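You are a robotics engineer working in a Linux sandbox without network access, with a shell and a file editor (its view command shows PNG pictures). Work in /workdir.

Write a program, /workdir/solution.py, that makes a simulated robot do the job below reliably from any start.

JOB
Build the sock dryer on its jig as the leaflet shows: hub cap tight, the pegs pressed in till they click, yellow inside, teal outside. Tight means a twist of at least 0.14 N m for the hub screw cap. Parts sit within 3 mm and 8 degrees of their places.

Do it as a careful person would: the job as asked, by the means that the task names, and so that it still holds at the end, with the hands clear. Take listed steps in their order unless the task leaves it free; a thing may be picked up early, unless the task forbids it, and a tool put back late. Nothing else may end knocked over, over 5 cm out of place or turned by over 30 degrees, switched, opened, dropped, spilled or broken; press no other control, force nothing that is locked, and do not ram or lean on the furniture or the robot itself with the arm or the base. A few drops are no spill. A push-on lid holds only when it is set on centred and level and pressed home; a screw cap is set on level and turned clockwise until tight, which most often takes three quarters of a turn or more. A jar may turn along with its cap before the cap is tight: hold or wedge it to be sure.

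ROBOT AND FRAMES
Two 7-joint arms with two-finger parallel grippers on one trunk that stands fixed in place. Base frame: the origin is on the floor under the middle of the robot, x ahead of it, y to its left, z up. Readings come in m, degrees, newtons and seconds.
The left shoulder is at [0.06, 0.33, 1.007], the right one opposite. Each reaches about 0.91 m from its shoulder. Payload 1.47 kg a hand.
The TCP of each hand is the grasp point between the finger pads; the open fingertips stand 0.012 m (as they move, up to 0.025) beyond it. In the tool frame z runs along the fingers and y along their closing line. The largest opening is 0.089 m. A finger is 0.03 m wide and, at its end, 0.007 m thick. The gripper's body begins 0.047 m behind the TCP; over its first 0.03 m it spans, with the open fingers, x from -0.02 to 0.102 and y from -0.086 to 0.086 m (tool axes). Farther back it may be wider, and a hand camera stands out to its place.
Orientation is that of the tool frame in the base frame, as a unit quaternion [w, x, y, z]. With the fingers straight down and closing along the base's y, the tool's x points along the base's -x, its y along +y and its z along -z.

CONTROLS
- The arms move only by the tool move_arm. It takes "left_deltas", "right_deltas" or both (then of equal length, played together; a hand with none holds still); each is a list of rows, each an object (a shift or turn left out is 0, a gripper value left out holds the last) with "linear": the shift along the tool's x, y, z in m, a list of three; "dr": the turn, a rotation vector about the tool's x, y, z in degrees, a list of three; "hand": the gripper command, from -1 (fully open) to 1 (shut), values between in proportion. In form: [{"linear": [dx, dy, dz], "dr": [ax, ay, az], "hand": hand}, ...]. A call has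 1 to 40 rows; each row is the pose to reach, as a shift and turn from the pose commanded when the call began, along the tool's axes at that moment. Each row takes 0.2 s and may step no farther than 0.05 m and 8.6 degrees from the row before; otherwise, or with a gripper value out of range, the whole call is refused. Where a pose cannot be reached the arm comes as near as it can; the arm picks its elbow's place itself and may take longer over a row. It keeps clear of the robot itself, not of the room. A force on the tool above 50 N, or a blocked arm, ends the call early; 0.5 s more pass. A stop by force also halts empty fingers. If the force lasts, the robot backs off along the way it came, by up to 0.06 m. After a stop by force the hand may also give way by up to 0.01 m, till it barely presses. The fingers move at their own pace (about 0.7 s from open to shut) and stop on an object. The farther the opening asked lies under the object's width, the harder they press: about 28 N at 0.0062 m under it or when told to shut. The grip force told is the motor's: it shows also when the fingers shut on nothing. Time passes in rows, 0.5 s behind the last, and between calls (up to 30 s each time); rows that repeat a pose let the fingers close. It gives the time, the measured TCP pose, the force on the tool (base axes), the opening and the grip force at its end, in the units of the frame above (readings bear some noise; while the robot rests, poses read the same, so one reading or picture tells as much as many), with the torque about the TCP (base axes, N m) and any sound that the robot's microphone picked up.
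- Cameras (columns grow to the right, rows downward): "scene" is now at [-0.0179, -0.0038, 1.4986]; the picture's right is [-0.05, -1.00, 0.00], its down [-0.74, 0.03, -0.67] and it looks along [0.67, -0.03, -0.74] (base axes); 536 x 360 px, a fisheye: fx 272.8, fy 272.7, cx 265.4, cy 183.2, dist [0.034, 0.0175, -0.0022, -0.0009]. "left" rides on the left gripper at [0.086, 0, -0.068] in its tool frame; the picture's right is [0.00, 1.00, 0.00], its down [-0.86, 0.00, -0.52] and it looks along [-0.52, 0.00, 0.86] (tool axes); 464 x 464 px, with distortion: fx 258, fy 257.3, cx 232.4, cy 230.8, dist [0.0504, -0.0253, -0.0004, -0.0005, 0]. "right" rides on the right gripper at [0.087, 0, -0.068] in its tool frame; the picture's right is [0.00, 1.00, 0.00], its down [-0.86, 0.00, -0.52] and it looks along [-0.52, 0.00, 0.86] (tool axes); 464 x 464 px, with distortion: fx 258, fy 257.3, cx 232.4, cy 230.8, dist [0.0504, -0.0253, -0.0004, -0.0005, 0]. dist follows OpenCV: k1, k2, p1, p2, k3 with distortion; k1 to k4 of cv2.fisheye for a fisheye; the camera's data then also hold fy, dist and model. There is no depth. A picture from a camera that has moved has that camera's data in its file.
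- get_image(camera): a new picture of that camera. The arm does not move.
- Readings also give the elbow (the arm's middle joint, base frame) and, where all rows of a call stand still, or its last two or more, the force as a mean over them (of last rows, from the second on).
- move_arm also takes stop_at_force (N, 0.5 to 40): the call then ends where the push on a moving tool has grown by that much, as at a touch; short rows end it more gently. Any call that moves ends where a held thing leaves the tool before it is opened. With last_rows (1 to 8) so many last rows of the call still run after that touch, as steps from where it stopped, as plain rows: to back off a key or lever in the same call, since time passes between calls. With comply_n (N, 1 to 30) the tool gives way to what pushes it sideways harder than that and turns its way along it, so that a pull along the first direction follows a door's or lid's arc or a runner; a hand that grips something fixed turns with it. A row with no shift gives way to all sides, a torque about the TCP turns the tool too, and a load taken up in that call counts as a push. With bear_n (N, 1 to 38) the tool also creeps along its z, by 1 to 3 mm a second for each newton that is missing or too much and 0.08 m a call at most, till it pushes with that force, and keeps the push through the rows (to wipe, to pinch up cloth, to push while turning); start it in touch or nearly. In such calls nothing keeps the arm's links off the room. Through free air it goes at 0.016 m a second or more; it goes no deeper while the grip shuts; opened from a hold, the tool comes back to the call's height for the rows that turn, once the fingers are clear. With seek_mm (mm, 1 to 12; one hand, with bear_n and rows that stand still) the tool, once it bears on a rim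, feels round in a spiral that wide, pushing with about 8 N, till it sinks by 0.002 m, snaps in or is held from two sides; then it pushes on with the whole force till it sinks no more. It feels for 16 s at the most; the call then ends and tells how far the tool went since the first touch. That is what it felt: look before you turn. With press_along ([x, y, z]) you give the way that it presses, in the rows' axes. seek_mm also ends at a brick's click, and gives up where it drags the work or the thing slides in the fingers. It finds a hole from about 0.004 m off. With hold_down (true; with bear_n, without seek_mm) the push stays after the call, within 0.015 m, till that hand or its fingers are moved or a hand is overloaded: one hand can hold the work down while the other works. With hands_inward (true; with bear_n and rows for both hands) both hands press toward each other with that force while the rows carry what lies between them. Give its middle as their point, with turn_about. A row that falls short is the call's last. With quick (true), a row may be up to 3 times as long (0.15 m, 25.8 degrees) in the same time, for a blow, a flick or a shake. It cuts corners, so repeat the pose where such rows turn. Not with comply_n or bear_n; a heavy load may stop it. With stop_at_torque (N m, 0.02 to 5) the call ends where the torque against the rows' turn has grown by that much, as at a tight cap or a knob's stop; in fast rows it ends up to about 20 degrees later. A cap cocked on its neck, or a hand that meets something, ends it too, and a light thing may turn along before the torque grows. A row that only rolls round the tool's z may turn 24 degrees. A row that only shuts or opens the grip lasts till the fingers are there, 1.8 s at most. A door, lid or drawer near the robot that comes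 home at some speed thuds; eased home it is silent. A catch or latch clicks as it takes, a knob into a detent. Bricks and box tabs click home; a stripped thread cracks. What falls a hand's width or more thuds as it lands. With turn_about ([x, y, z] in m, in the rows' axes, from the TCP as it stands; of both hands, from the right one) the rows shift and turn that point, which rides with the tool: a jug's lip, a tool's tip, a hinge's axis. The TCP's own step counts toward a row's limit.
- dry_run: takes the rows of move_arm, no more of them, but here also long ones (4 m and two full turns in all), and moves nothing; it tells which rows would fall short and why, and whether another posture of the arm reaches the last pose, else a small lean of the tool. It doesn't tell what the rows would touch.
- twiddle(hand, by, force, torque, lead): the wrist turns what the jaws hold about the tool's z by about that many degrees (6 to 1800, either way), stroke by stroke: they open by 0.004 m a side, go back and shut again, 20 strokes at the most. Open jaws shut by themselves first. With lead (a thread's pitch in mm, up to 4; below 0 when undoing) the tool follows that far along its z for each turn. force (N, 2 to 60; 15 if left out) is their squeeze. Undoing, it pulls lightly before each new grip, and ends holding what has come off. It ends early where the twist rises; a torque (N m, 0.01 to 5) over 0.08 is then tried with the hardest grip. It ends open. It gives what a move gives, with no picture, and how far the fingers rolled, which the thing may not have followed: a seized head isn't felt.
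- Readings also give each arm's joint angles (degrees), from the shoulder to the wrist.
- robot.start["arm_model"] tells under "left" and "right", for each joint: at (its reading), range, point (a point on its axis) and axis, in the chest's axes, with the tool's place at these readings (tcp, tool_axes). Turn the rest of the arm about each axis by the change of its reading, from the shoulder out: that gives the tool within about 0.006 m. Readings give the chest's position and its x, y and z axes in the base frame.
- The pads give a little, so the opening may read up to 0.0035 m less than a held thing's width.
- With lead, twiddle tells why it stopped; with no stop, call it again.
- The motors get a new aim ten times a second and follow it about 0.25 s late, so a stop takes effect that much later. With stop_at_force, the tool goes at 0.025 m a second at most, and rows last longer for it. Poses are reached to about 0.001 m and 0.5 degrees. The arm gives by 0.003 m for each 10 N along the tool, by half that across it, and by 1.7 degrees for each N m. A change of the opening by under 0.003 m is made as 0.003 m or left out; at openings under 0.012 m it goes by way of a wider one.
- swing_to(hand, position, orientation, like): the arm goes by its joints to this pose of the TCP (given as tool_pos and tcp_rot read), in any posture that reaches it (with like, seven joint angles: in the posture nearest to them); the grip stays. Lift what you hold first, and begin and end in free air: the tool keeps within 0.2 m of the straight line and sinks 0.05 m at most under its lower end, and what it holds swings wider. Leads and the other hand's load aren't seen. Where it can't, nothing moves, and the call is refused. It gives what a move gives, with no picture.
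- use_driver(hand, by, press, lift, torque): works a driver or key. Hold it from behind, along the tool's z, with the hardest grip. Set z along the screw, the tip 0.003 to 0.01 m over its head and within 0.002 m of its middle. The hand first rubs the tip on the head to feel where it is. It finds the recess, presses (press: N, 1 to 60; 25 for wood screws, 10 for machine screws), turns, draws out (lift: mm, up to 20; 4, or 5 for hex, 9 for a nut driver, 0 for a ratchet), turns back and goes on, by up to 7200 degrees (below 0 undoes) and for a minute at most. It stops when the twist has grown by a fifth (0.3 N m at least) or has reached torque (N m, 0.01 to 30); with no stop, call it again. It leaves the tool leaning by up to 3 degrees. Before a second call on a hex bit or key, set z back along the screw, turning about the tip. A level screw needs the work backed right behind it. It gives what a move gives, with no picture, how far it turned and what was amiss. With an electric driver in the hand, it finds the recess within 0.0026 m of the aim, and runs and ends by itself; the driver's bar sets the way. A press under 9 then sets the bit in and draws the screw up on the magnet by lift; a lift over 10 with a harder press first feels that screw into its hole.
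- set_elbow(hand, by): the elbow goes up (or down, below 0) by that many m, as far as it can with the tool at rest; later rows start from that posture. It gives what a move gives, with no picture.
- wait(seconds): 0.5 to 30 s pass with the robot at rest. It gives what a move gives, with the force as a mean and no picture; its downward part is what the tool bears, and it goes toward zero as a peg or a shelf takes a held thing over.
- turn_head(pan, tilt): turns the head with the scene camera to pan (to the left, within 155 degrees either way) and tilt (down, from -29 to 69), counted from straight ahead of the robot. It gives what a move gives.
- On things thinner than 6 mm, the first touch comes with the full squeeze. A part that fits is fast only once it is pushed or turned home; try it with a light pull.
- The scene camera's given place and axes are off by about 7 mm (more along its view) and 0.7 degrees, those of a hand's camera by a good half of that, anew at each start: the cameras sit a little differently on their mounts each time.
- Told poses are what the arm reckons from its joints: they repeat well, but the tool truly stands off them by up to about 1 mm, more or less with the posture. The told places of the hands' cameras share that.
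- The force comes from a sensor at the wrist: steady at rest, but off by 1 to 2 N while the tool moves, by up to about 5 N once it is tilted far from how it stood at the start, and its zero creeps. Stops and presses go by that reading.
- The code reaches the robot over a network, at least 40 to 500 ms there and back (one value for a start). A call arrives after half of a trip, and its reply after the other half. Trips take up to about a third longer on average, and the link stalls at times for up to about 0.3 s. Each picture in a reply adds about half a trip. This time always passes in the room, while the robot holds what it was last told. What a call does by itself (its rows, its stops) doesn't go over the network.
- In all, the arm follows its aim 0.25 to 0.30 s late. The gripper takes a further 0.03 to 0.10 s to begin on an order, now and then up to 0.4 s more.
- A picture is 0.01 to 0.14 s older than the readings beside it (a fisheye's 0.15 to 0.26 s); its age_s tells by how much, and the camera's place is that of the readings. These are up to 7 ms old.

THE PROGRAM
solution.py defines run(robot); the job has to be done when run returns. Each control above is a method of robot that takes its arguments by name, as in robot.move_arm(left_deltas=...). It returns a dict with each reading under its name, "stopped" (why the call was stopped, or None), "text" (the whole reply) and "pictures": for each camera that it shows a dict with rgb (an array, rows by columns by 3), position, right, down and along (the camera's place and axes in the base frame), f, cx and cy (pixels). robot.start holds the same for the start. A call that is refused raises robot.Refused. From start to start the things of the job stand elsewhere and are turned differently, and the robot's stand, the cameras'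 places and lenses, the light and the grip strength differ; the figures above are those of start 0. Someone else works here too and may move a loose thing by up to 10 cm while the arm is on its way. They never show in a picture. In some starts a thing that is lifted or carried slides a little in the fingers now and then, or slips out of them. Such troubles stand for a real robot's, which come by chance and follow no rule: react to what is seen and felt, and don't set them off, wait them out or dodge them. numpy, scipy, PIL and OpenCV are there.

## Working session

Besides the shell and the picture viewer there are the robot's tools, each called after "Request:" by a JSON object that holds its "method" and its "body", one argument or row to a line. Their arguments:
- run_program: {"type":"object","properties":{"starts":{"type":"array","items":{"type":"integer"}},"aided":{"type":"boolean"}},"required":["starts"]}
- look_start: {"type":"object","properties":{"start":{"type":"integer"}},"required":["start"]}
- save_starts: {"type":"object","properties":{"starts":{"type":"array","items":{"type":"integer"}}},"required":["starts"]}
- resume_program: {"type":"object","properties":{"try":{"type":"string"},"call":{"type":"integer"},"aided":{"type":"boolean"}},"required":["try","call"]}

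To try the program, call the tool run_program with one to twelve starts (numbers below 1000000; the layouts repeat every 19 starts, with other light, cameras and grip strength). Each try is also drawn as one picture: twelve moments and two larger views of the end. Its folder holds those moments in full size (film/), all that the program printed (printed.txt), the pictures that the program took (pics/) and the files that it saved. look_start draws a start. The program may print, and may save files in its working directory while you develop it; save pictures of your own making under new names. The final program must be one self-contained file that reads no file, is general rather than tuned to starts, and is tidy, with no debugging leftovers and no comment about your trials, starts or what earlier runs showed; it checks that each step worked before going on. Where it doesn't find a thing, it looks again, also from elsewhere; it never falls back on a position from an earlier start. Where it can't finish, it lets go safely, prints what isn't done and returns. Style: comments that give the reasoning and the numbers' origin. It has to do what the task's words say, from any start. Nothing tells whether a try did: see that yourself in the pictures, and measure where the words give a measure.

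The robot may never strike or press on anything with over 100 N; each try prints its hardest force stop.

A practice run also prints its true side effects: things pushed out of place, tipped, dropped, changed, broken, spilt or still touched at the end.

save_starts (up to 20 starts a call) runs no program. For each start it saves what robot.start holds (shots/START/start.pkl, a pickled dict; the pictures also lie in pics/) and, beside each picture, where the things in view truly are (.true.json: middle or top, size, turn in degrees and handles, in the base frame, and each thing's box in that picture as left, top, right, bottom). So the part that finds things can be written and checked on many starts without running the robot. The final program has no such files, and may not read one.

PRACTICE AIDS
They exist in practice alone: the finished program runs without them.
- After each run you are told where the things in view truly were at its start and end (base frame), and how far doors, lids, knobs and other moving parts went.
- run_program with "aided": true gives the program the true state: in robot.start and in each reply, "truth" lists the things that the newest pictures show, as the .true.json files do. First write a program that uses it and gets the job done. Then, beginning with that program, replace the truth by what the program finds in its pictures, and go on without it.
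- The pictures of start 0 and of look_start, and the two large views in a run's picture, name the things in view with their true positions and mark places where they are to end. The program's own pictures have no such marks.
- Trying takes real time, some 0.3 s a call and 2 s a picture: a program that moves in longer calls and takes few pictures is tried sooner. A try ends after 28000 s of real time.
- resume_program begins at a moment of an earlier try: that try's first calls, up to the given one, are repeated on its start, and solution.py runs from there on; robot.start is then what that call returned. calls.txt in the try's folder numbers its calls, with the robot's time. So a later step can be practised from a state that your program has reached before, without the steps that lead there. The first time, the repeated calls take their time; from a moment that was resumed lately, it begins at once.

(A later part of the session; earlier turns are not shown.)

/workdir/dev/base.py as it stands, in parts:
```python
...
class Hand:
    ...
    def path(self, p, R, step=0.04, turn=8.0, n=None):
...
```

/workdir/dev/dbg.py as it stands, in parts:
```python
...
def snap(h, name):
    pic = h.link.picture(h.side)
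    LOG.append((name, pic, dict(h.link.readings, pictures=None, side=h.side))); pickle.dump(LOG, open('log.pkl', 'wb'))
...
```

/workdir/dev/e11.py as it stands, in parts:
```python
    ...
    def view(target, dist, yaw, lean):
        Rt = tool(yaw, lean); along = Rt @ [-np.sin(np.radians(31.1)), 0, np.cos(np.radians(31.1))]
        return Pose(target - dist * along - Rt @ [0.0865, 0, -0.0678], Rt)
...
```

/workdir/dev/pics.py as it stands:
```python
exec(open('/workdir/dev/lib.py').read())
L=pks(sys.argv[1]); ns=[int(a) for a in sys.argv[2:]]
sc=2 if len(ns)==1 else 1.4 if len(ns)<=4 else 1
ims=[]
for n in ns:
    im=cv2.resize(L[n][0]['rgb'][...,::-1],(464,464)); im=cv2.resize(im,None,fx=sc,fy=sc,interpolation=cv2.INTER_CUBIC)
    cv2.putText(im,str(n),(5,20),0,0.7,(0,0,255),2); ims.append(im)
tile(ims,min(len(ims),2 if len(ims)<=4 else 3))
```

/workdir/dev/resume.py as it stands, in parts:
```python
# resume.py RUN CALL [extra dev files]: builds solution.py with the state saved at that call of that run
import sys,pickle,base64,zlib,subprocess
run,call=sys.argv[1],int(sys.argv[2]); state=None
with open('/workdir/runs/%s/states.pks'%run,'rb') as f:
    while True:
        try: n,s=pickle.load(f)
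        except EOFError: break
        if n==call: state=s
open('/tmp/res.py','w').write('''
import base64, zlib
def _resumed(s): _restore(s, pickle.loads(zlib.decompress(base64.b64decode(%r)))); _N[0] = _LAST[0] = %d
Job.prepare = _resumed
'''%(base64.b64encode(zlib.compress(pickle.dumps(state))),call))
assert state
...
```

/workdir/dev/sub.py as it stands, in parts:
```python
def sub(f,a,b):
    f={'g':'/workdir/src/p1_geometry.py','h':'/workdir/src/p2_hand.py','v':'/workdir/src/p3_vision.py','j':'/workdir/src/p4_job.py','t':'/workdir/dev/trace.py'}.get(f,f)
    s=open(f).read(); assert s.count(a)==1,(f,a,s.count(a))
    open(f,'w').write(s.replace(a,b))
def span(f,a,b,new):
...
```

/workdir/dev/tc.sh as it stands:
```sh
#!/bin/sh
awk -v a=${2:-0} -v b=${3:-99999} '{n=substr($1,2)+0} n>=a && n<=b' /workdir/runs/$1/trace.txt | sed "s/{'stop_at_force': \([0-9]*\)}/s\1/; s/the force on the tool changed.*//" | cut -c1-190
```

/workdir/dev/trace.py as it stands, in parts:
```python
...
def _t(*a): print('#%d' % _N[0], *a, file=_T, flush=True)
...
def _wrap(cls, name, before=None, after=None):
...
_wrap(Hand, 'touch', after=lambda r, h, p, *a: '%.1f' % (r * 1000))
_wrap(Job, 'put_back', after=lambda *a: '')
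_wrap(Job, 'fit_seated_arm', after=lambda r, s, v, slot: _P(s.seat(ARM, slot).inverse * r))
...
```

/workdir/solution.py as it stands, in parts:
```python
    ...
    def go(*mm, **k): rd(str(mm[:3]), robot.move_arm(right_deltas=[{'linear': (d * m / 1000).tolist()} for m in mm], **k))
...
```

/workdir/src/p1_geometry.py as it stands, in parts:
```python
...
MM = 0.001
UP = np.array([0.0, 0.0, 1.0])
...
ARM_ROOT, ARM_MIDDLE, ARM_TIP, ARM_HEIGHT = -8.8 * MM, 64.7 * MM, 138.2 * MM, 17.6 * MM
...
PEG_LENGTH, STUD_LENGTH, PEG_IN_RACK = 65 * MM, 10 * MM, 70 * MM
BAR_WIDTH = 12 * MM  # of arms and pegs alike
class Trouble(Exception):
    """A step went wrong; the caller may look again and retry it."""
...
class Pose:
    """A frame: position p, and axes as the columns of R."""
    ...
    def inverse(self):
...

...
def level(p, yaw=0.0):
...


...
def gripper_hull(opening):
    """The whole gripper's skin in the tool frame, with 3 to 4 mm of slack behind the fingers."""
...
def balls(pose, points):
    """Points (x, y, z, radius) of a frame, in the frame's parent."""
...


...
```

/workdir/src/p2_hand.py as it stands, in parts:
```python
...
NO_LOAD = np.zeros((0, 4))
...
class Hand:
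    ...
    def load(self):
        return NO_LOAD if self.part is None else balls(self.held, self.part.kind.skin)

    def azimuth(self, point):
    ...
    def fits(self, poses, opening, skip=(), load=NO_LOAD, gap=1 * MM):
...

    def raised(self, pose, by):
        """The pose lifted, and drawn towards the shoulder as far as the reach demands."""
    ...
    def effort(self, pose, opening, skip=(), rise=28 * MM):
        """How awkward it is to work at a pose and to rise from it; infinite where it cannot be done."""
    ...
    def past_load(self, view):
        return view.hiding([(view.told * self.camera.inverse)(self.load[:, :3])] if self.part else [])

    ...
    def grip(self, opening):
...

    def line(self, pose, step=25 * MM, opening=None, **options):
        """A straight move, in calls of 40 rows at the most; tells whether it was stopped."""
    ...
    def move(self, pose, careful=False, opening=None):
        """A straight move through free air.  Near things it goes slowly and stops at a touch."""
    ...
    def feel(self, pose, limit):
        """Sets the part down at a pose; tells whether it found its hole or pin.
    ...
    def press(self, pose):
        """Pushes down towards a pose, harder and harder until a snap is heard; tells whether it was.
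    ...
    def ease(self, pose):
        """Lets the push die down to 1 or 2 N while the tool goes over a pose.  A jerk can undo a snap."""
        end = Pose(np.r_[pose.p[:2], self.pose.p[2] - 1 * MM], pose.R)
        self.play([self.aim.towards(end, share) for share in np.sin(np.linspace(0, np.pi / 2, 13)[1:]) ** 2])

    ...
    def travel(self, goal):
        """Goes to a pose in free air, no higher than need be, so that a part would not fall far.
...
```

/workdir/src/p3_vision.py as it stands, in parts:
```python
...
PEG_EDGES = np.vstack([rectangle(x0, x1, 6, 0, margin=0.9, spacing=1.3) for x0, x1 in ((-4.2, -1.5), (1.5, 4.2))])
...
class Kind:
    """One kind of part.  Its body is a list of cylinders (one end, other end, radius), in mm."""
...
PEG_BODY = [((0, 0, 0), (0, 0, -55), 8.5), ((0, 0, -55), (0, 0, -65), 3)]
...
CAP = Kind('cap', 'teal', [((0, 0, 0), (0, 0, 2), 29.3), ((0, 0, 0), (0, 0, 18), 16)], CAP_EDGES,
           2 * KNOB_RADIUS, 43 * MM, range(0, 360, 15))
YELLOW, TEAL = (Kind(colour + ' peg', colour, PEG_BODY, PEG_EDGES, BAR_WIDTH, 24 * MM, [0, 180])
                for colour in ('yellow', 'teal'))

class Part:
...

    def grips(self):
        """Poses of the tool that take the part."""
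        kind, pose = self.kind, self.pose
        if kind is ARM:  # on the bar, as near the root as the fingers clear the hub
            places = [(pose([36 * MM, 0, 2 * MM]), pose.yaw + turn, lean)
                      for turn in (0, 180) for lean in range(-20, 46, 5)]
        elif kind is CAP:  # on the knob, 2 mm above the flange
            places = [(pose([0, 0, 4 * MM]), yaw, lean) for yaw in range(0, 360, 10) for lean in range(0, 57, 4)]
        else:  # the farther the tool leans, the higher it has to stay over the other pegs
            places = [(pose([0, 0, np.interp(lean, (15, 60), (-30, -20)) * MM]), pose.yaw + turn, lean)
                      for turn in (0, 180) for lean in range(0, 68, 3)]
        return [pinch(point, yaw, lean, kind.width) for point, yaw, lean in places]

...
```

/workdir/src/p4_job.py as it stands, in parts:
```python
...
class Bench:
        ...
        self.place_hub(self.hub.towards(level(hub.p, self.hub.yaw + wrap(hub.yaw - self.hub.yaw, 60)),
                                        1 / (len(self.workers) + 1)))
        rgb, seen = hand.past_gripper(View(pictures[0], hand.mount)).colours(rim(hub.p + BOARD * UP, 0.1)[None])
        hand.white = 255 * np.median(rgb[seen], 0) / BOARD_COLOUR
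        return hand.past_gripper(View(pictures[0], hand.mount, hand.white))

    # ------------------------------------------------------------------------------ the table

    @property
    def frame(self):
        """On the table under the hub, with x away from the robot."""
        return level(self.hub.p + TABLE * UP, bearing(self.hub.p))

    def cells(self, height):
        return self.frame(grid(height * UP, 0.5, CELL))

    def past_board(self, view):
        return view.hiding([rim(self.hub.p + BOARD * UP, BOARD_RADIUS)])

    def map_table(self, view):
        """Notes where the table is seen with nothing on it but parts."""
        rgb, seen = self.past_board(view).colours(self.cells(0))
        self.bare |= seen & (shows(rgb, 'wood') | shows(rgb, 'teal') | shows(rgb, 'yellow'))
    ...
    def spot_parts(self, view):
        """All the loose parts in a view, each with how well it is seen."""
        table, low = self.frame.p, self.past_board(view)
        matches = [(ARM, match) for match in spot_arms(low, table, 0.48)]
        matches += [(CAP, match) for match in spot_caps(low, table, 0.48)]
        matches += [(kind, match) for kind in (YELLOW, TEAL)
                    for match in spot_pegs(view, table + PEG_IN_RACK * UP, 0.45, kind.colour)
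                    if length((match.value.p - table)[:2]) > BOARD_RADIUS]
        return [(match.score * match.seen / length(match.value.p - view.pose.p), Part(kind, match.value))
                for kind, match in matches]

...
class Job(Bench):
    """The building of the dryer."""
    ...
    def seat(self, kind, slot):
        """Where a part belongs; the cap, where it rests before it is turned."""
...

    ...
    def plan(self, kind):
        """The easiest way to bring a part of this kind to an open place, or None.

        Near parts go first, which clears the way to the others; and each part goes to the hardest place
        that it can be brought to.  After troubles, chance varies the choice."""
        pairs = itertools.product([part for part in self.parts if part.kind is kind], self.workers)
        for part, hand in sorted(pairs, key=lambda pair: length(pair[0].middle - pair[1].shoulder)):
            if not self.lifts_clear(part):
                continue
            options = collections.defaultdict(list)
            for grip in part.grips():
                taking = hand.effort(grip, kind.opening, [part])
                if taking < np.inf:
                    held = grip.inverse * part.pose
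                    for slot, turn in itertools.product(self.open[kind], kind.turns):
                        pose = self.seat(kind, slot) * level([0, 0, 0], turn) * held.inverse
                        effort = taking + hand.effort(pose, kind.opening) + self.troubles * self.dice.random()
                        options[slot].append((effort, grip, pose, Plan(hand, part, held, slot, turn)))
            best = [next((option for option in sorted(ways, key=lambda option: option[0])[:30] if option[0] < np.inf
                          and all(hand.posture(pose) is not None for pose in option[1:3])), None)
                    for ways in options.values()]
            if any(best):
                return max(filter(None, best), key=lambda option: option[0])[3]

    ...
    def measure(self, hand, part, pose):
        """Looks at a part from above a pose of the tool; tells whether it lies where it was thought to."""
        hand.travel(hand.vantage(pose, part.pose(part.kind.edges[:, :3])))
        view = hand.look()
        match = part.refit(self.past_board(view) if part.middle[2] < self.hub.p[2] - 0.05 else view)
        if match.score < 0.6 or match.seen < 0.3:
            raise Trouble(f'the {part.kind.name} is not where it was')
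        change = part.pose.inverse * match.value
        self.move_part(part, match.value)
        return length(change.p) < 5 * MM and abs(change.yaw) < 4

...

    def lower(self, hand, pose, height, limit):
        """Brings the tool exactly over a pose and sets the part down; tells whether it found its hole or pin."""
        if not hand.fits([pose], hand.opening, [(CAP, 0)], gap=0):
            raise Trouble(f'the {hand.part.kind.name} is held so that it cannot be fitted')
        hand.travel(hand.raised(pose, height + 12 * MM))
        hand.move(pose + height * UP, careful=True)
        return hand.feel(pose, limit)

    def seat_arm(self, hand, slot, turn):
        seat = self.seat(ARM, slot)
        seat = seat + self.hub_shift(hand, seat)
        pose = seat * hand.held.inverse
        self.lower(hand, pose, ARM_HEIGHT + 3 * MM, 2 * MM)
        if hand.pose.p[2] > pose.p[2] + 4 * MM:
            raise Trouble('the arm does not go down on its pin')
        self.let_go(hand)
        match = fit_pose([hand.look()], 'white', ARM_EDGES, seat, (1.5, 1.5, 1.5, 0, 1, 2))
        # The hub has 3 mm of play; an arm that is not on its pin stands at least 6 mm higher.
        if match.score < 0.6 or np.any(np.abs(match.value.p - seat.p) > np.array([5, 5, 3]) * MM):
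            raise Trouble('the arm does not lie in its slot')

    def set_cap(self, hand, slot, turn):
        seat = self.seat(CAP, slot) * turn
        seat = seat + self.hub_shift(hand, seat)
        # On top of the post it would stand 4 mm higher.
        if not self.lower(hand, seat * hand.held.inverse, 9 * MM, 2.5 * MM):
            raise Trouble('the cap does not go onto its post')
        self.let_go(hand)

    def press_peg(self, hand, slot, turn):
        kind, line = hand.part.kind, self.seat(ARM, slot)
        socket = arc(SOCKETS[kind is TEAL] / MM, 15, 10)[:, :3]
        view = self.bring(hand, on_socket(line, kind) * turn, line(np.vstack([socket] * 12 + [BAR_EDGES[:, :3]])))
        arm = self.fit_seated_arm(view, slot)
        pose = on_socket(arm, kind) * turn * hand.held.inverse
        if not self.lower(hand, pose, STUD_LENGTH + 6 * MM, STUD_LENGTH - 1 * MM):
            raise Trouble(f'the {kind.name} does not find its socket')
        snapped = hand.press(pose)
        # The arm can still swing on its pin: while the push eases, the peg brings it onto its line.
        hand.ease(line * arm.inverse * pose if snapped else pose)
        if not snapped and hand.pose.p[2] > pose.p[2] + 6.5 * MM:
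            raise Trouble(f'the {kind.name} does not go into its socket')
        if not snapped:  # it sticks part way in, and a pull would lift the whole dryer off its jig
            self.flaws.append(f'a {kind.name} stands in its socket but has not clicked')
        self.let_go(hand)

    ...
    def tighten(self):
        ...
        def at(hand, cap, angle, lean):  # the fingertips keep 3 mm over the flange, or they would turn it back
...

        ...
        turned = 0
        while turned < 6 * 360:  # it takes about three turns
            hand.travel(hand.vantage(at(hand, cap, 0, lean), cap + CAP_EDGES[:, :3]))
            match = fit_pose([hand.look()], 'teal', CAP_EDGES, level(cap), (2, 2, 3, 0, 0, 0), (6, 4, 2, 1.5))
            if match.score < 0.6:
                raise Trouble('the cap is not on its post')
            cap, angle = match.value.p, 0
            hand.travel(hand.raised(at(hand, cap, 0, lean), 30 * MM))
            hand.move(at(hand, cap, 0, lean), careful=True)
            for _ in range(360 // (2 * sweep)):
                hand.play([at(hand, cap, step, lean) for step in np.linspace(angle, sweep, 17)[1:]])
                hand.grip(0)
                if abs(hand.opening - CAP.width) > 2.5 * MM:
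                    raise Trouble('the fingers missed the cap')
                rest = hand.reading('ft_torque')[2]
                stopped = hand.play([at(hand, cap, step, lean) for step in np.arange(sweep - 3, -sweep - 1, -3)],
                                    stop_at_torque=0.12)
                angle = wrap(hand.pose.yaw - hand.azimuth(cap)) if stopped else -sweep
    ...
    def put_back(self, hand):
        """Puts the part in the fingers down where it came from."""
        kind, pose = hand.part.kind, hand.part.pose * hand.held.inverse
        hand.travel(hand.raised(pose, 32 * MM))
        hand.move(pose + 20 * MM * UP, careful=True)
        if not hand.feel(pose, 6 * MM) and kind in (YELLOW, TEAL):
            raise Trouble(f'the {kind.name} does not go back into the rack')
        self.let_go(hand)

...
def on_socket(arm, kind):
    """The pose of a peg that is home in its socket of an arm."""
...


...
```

Request:
{"method": "resume_program", "body": {
  "try": "037_start69",
  "call": 378,
  "aided": true
}}

```text
start 69: the program ran to its end; ended at 685 s after 15 calls; force stops 0; side effects: sd yellow2 is still touched; picture: runs/038_start69/film.png
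truly, at the start (base frame, m): sock dryer arm middle [0.529, 0.213, 0.739], turned 110.0 degrees; sock dryer arm middle [0.595, 0.379, 0.739], turned 89.0 degrees; sock dryer arm middle [0.659, 0.295, 0.739], turned 97.0 degrees; sock dryer arm middle [0.712, 0.372, 0.739], turned 92.0 degrees; sock dryer arm middle [0.752, 0.307, 0.739], turned 86.0 degrees; sock dryer arm middle [0.892, 0.311, 0.739], turned 88.0 degrees; yellow sock peg middle [0.604, -0.228, 0.767], turned 0.0 degrees; teal sock peg middle [0.712, -0.228, 0.767], turned 0.0 degrees; yellow sock peg middle [0.604, -0.27, 0.767], turned 0.0 degrees; teal sock peg middle [0.712, -0.27, 0.767], turned 0.0 degrees; yellow sock peg middle [0.604, -0.312, 0.767], turned 0.0 degrees; teal sock peg middle [0.712, -0.312, 0.767], turned 0.0 degrees; yellow sock peg middle [0.658, -0.228, 0.767], turned 0.0 degrees; teal sock peg middle [0.766, -0.228, 0.767], turned 0.0 degrees; yellow sock peg middle [0.658, -0.27, 0.767], turned 0.0 degrees; teal sock peg middle [0.766, -0.27, 0.767], turned 0.0 degrees
truly, at the end (base frame, m): sock dryer arm middle [0.709, 0.119, 0.817], turned 90.0 degrees; sock dryer arm middle [0.71, -0.06, 0.817], turned -89.0 degrees; sock dryer arm middle [0.631, -0.014, 0.817], turned -151.0 degrees; sock dryer arm middle [0.787, 0.075, 0.817], turned 31.0 degrees; sock dryer arm middle [0.632, 0.076, 0.817], turned 149.0 degrees; sock dryer arm middle [0.787, -0.014, 0.817], turned -29.0 degrees; yellow sock peg middle [0.604, -0.228, 0.767], turned 0.0 degrees; teal sock peg middle [0.712, -0.228, 0.767], turned 0.0 degrees; yellow sock peg middle [0.604, -0.27, 0.767], turned 0.0 degrees; teal sock peg middle [0.712, -0.27, 0.767], turned 0.0 degrees; yellow sock peg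 middle [0.71, 0.121, 0.846], turned 91.0 degrees; teal sock peg middle [0.712, -0.312, 0.767], turned 0.0 degrees; yellow sock peg middle [0.658, -0.228, 0.767], turned 0.0 degrees; teal sock peg middle [0.766, -0.228, 0.767], turned 0.0 degrees; yellow sock peg middle [0.658, -0.27, 0.767], turned 0.0 degrees; teal sock peg middle [0.766, -0.27, 0.767], turned 0.0 degrees
start 0.8857 3.1 [] [(0.849, [0.817, 0.882], 0)]
(5,) 0.8857 8.3 [] [(0.849, [0.817, 0.882], 0)]
(5,) 0.8837 10.7 [] [(0.847, [0.815, 0.88], 0)]
(5,) 0.882 15.0 ['heard: snap'] [(0.845, [0.813, 0.878], 0)]
(5,) 0.8818 19.8 [] [(0.845, [0.813, 0.878], 0)]
(np.float64(-0.340741737109317), np.float64(-1.3397459621556131), np.float64(-2.928932188134525)) 0.8821 1.2 [] [(0.846, [0.813, 0.878], 1)]
(-2,) 0.8834 -0.9 [] [(0.847, [0.814, 0.88], 1)]
(2,) 0.8823 0.2 [] [(0.846, [0.813, 0.878], 1)]
```

```bash
cd /workdir; n=$(grep -m1 TROUBLE runs/028_start63/trace.txt | sed 's/#\([0-9]*\).*/\1/'); dev/tc.sh 028_start63 $((n-9)) $((n+26)) | cut -c1-150 | grep -v '  picture'; python3 dev/pics.py 028_start63 $(grep picture runs/028_start63/trace.txt | sed 's/#\([0-9]*\).*/\1/' | awk -v n=$n '$1>n' | head -6)
```

```text
#402      move_ l 1  [545.7 460.7 871. ] F [-3.3 -1.1 21.8] Tz 0.0 w 0.012 ['heard: snap']
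#402 press -> (True, 'dz -1.4', array([-3.3, -1.1, 21.8]))
#403      move_ l 2  [544.5 459.4 871.1] F [-0.2  0.   0.6] Tz 0.0 w 0.012 
#404      move_ l 2  [544.5 459.3 871.1] F [-0.3  0.1  0.6] Tz 0.0 w 0.024 
#405      move_ l 3 s6 [544.1 459.3 885. ] F [-0.3 -0.1  0.3] Tz 0.0 w 0.024 
#406      move_ l 2  [543.4 459.2 911. ] F [-0.2 -0.1  0.1] Tz 0.01 w 0.024 
#406 fit_one STATE 406 yellow peg t=744
#406 plan -> ('yellow peg', 'left', '[656.5 274.9 799.6]/45.2', 'slot 75', 'yaw 45', 'lean', 0, 0)
#407      move_ l 1  [543.2 459.  930.3] F [-0.3  0.  -0.1] Tz 0.0 w 0.024 
#408      swing l 0  [656.6 275.5 858.9] F [-0.5  0.2  0.4] Tz 0.0 w 0.024 
#409      move_ l 5 s6 [656.6 274.9 839. ] F [0.1 0.  0.5] Tz -0.01 w 0.024 
#411   fit [ 0.3 -0.2  0.1  0.   0.   0.5] 0.58 1.00
#411 measure TROUBLE the yellow peg is not where it was
#411 fit_one TROUBLE the yellow peg is not where it was
#412      move_ l 7 s6 [656.6 275.2 870. ] F [-0.3  0.1  0.1] Tz -0.01 w 0.024 
#413      move_ l 2  [656.5 275.2 869.5] F [-0.3  0.3  0.1] Tz 0.0 w 0.0888 
#414      swing l 0  [459.5 250.6 948.1] F [-0.5 -0.2  0.4] Tz -0.04 w 0.0888 
#417      swing l 0  [653.7 334.9 947.6] F [-0.2  0.2  0.6] Tz -0.08 w 0.0888 
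#420      swing l 0  [727.9 503.4 948.4] F [-0.5 -0.4  0.7] Tz -0.03 w 0.0888 
#423      swing l 0  [258.9 683.8 948.3] F [-1.  -0.1  0.4] Tz -0.06 w 0.0888 
#426      swing l 0  [424.1 775.9 948.4] F [-0.6 -0.6  0.3] Tz -0.01 w 0.0888 
#428 survey -> t t t y t y t t y
#428 fit_one STATE 427 yellow peg t=783
#428 plan -> ('yellow peg', 'left', '[656.5 275.2 799.7]/45.1', 'slot 15', 'yaw 45', 'lean', 6, 0)
#429      move_ l 2  [423.3 775.4 948. ] F [-0.4 -0.1  0. ] Tz -0.03 w 0.0236 
#430      swing l 0  [655.7 273.8 840. ] F [-0.5  0.   0.7] Tz -0.01 w 0.0236 
#432   fit [ 0.2 -1.2  0.1  0.   0.   0.2] 0.92 1.00
#432 measure -> (True, '[656.3 275.5 799.8]/45.3')
#433      move_ l 1  [656.  275.5 836. ] F [-0.3  0.   0.6] Tz -0.01 w 0.0236 
#434      move_ l 9 s6 [656.1 275.7 795.7] F [-0.3  0.   0.1] Tz -0.02 w 0.0236 
#435      move_ l 2  [656.1 275.7 795.6] F [-0.3  0.   0.3] Tz -0.02 w 0.012 
#436      move_ l 6 s6 [656.1 275.3 824. ] F [-0.3 -0.1  0.5] Tz -0.01 w 0.012 
```

View /tmp/v.png

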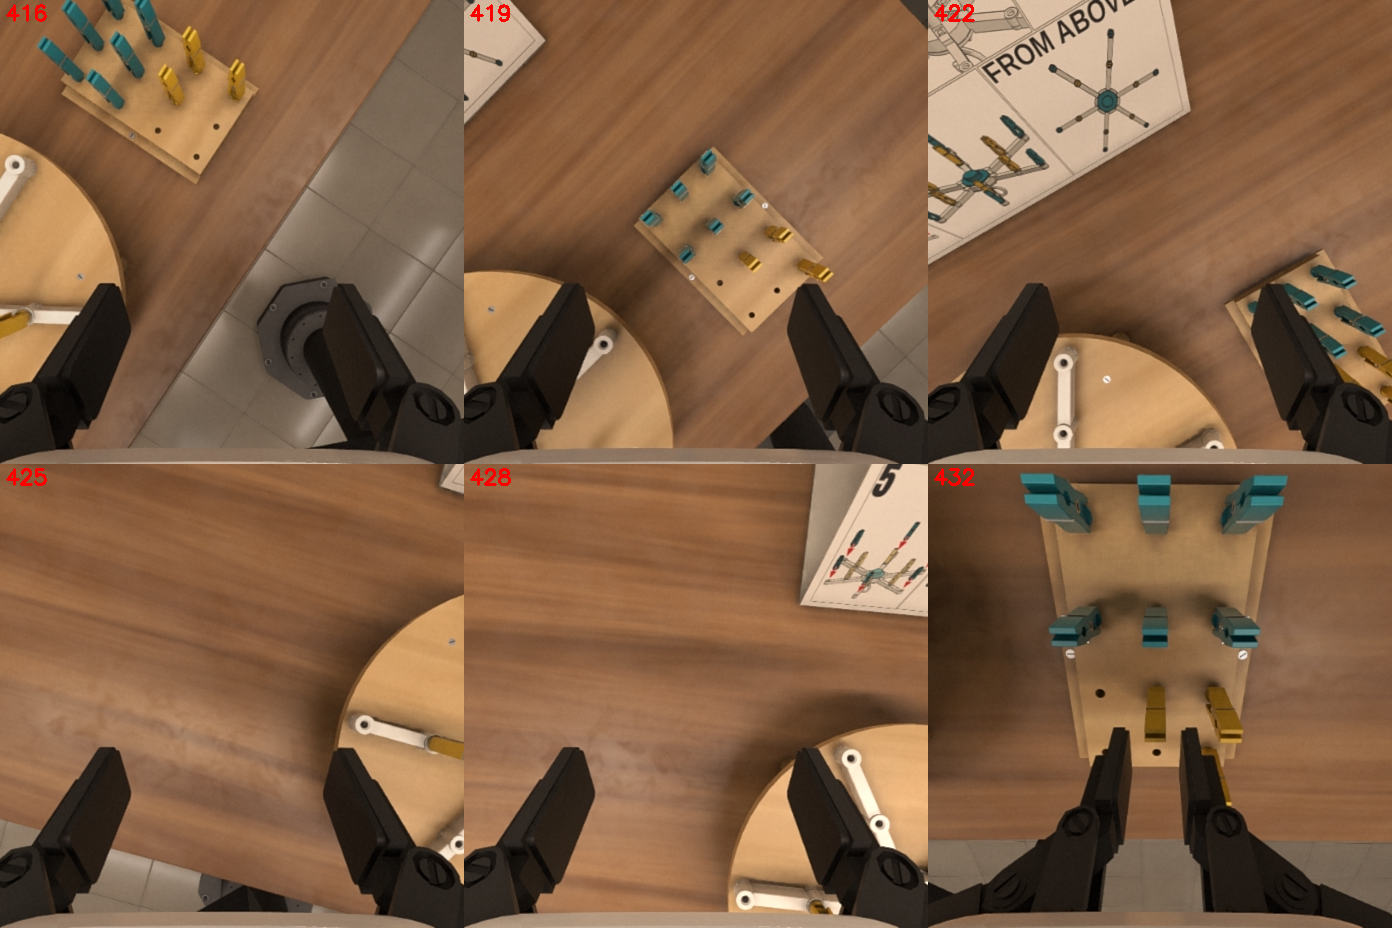

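```bash
cd /workdir && n=$(grep -m1 'in a swing' runs/028_start63/trace.txt | sed 's/#\([0-9]*\).*/\1/'); dev/tc.sh 028_start63 $((n-6)) $((n+2)) | cut -c1-250 | grep -v '  picture'; sed -n "$((n-5)),$((n+1))p" runs/028_start63/calls.txt | tr '\n' ';'; python3 dev/pics.py 028_start63 $(grep picture runs/028_start63/trace.txt | sed 's/#\([0-9]*\).*/\1/' | awk -v n=$n '$1>n' | head -3); python3 -c "
import cv2;im=cv2.imread('/tmp/v.png');cv2.imwrite('/tmp/v.png',cv2.resize(im,None,fx=.7,fy=.7,interpolation=cv2.INTER_AREA))"; grep STATE runs/028_start63/trace.txt | tail -12 | cut -c1-60
```

```text
#581      move_ l 9 s6 [703.  381.1 794.1] F [-0.4  0.2  0.5] Tz 0.0 w 0.024 
#582      move_ l 2  [703.1 381.1 794.2] F [-0.1  0.   0.4] Tz 0.0 w 0.012 
#583      move_ l 6 s6 [702.7 381.1 822.5] F [-0.5  0.4  0.5] Tz -0.01 w 0.012 
#585 hold [0. 0. 0.] [0. 0. 0.]
#586      move_ l 1  [702.5 381.7 841.8] F [-0.2  0.4  0.7] Tz -0.01 w 0.012 
#587      swing l 0  [653.3 434.7 887.7] F [0.2 1.3 1. ] Tz 0.01 w 0.0 ['stopped (left hand): the held thing left the tool; the commanded pose is now the measured one']
#587 fit_one TROUBLE the left hand was stopped in a swing
#588      move_ l 2  [654.1 433.4 888.3] F [-0.3  0.   0.5] Tz -0.01 w 0.012 
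#589      move_ l 2  [654.1 433.4 888.3] F [ 0.1 -0.4  0.5] Tz -0.01 w 0.0888 
582 1014.5 s move_arm;583 1016.7 s move_arm;584 1018.0 s wait;585 1018.5 s get_image;586 1019.9 s move_arm;587 1022.2 s swing_to;588 1023.7 s move_arm;#515 fit_one STATE 515 teal peg t=913
#546 fit_one STATE 546 teal peg t=959
#574 fit_one STATE 574 teal peg t=1002
#604 fit_one STATE 603 teal peg t=1054
#633 fit_one STATE 633 teal peg t=1097
#664 fit_one STATE 664 teal peg t=1144
#697 fit_one STATE 697 teal peg t=1193
#719 fit_one STATE 718 teal peg t=1234
#740 fit_one STATE 739 teal peg t=1275
#761 fit_one STATE 760 teal peg t=1316
#782 fit_one STATE 781 teal peg t=1355
#803 fit_one STATE 802 teal peg t=1394
```

View /tmp/v.png

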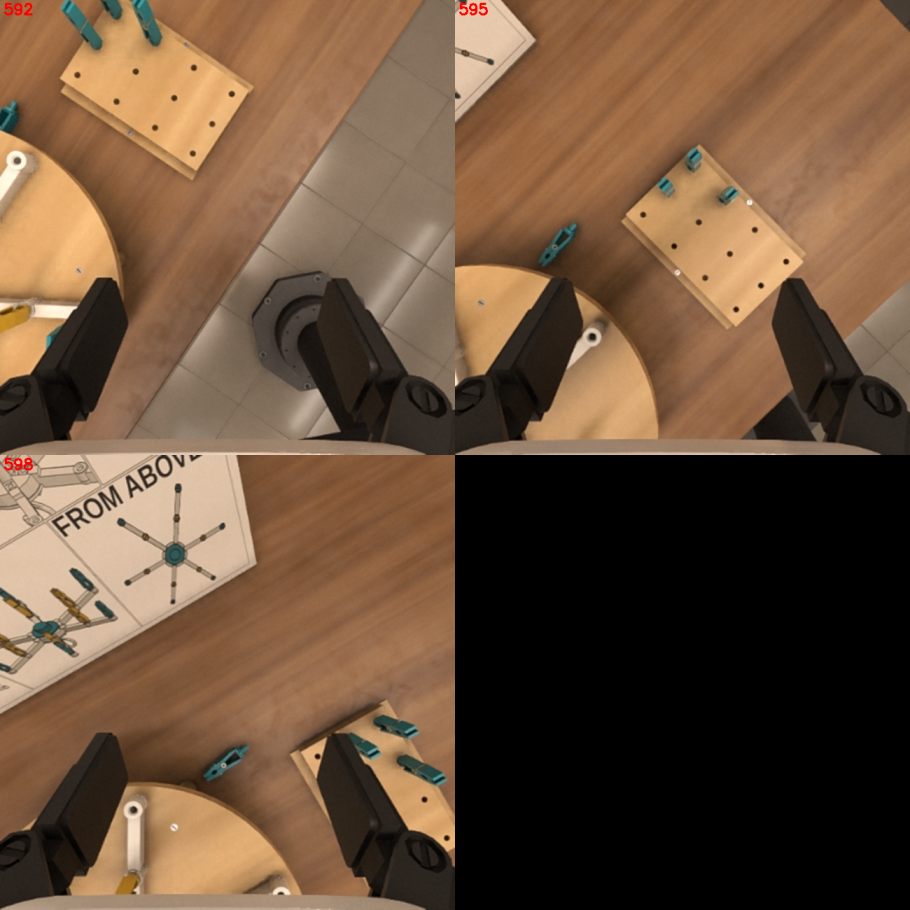

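```bash
cd /workdir
python3 - <<'E'
import sys; sys.path.insert(0,'dev')
from sub import *
sub('h',"  A jerk can undo a snap.","")
sub('h','''        return NO_LOAD if self.part is None else balls(self.held, self.part.kind.skin)
''','''        """The skin of the part in the fingers.  An upright peg may have slid down as far as the pads go."""
        if self.part is None:
            return NO_LOAD
        skin = self.part.kind.skin
        return balls(self.held, np.vstack([skin, skin - np.r_[self.part.slack * UP, 0]]))
''')
sub('h',"[(view.told * self.camera.inverse)(self.load[:, :3])] if self.part else [])","[(view.told * self.camera.inverse * self.held)(self.part.kind.skin[:, :3])] if self.part else [])")
sub('v','''    def grips(self):
''','''    @property
    def slack(self):
        """How far the part can slide down in the fingers without falling out."""
        return 30 * MM if self.kind in PEGS and self.pose.R[2, 2] > 0.9 else 0

    def grips(self):
''')
sub('v',"YELLOW, TEAL = (Kind(colour + ' peg', colour, PEG_BODY, PEG_EDGES, BAR_WIDTH, 24 * MM, [0, 180])\n                for colour in ('yellow', 'teal'))",
 "YELLOW, TEAL = PEGS = [Kind(colour + ' peg', colour, PEG_BODY, PEG_EDGES, BAR_WIDTH, 24 * MM, [0, 180])\n                       for colour in ('yellow', 'teal')]")
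s=open('src/p4_job.py').read().replace('in (YELLOW, TEAL)','in PEGS'); open('src/p4_job.py','w').write(s)
sub('j',"        if match.score < 0.6 or match.seen < 0.3:\n            raise Trouble(f'the {part.kind.name} is not","        if match.score < 0.5 or match.seen < 0.3:\n            raise Trouble(f'the {part.kind.name} is not")
span('j','    def lower(self','    def seat_arm','''    def lower(self, hand, pose, height):
        """Brings the tool exactly over a pose, to a height; gives that pose for the part as it now hangs."""
        part = hand.part
        hand.travel(hand.raised(pose, height + part.slack + 12 * MM))
        hand.move(hand.raised(pose, height + part.slack), careful=True)
        if part.slack and hand.line(pose + height * UP, 2 * MM, stop_at_force=4):
            slid = hand.pose.p[2] - pose.p[2] - height + 8 * MM  # 6 mm of air, 2 mm into the hole's mouth
            hand.held, pose = hand.held * Pose(-slid * UP), pose + slid * UP
        return pose

''')
sub('j','''        pose = seat * hand.held.inverse
        self.lower(hand, pose, ARM_HEIGHT + 3 * MM, 2 * MM)
''','''        pose = self.lower(hand, self.placing(hand, seat), ARM_HEIGHT + 3 * MM)
        hand.feel(pose, 2 * MM)
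''')
sub('j',"        if not self.lower(hand, seat * hand.held.inverse, 9 * MM, 2.5 * MM):","        if not hand.feel(self.lower(hand, self.placing(hand, seat), 9 * MM), 2.5 * MM):")
sub('j','''        pose = on_socket(arm, kind) * turn * hand.held.inverse
        if not self.lower(hand, pose, STUD_LENGTH + 6 * MM, STUD_LENGTH - 1 * MM):
            raise Trouble(f'the {kind.name} does not find its socket')
        snapped = hand.press(pose)
''','''        pose = self.lower(hand, self.placing(hand, on_socket(arm, kind) * turn), STUD_LENGTH + 6 * MM)
        if not hand.feel(pose, STUD_LENGTH - 1 * MM):
            raise Trouble(f'the {kind.name} does not find its socket')
        height = hand.pose.p[2]
        snapped = hand.press(pose)
''')
sub('j',"        if not snapped and hand.pose.p[2] > pose.p[2] + 6.5 * MM:","        if not snapped and hand.pose.p[2] > height - 1.5 * MM:")
sub('j','''    def lower(self''','''    def placing(self, hand, seat):
        """The tool's pose that puts the part in the fingers at a seat."""
        pose = seat * hand.held.inverse
        if not hand.fits([pose], hand.opening, [(CAP, 0)], gap=0):
            raise Trouble(f'the {hand.part.kind.name} is held so that it cannot be fitted')
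        return pose

    def lower(self''')
sub('j','''        hand.travel(hand.raised(pose, 32 * MM))
        hand.move(pose + 20 * MM * UP, careful=True)
        if not hand.feel(pose, 6 * MM) and kind in PEGS:''','''        if not hand.feel(self.lower(hand, pose, STUD_LENGTH + 6 * MM), 6 * MM) and hand.part.slack:''')
sub('j','''            hand.move(at(hand, cap, 0, lean), careful=True)
''','''            if hand.line(at(hand, cap, 0, lean), 4 * MM, stop_at_force=4):  # the picture tells the height badly
                cap = cap + (hand.pose.p[2] - at(hand, cap, 0, lean).p[2] + 3 * MM) * UP
            hand.move(at(hand, cap, 0, lean))
''')
sub('j',"taking + hand.effort(pose, kind.opening) + self","taking + hand.effort(pose, kind.opening, rise=28 * MM + part.slack / 2) + self")
sub('t',"_wrap(Job, 'put_back'","_wrap(Job, 'lower', after=lambda r, s, h, p, *a: '%.1f' % ((r.p - p.p)[2] * 1000))\n_wrap(Job, 'put_back'")
E
cat > dev/e17.py <<'E'

# emulated slides during the lift: the peg is taken by its tip
_SL = [27, 12, 20, 5, 27, 17]
_take = Job.take
def take(s, hand, part, held):
    ok = _take(s, hand, part, held)
    if ok and _SL:
        d = min(_SL.pop(0), -(part.pose.inverse(hand.pose(gripper_hull(0.012)[:, :3])))[:, 2].min() / MM - 3); _t('SLIDE', d)
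        hand.grip(0.02); hand.move(hand.aim + d * MM * UP, careful=True); hand.grip(0); hand.aim = hand.aim
    return ok
Job.take = take
E
grep STATE runs/037_start70/trace.txt | sed -n 14,16p; python3 dev/resume.py 037_start70 $(grep 'STATE.*teal' runs/037_start70/trace.txt | head -1 | awk '{print $4}') dev/e17.py
```

```text
#439 fit_one STATE 439 yellow peg t=702
#469 fit_one STATE 469 yellow peg t=740
#499 fit_one STATE 499 yellow peg t=776
```

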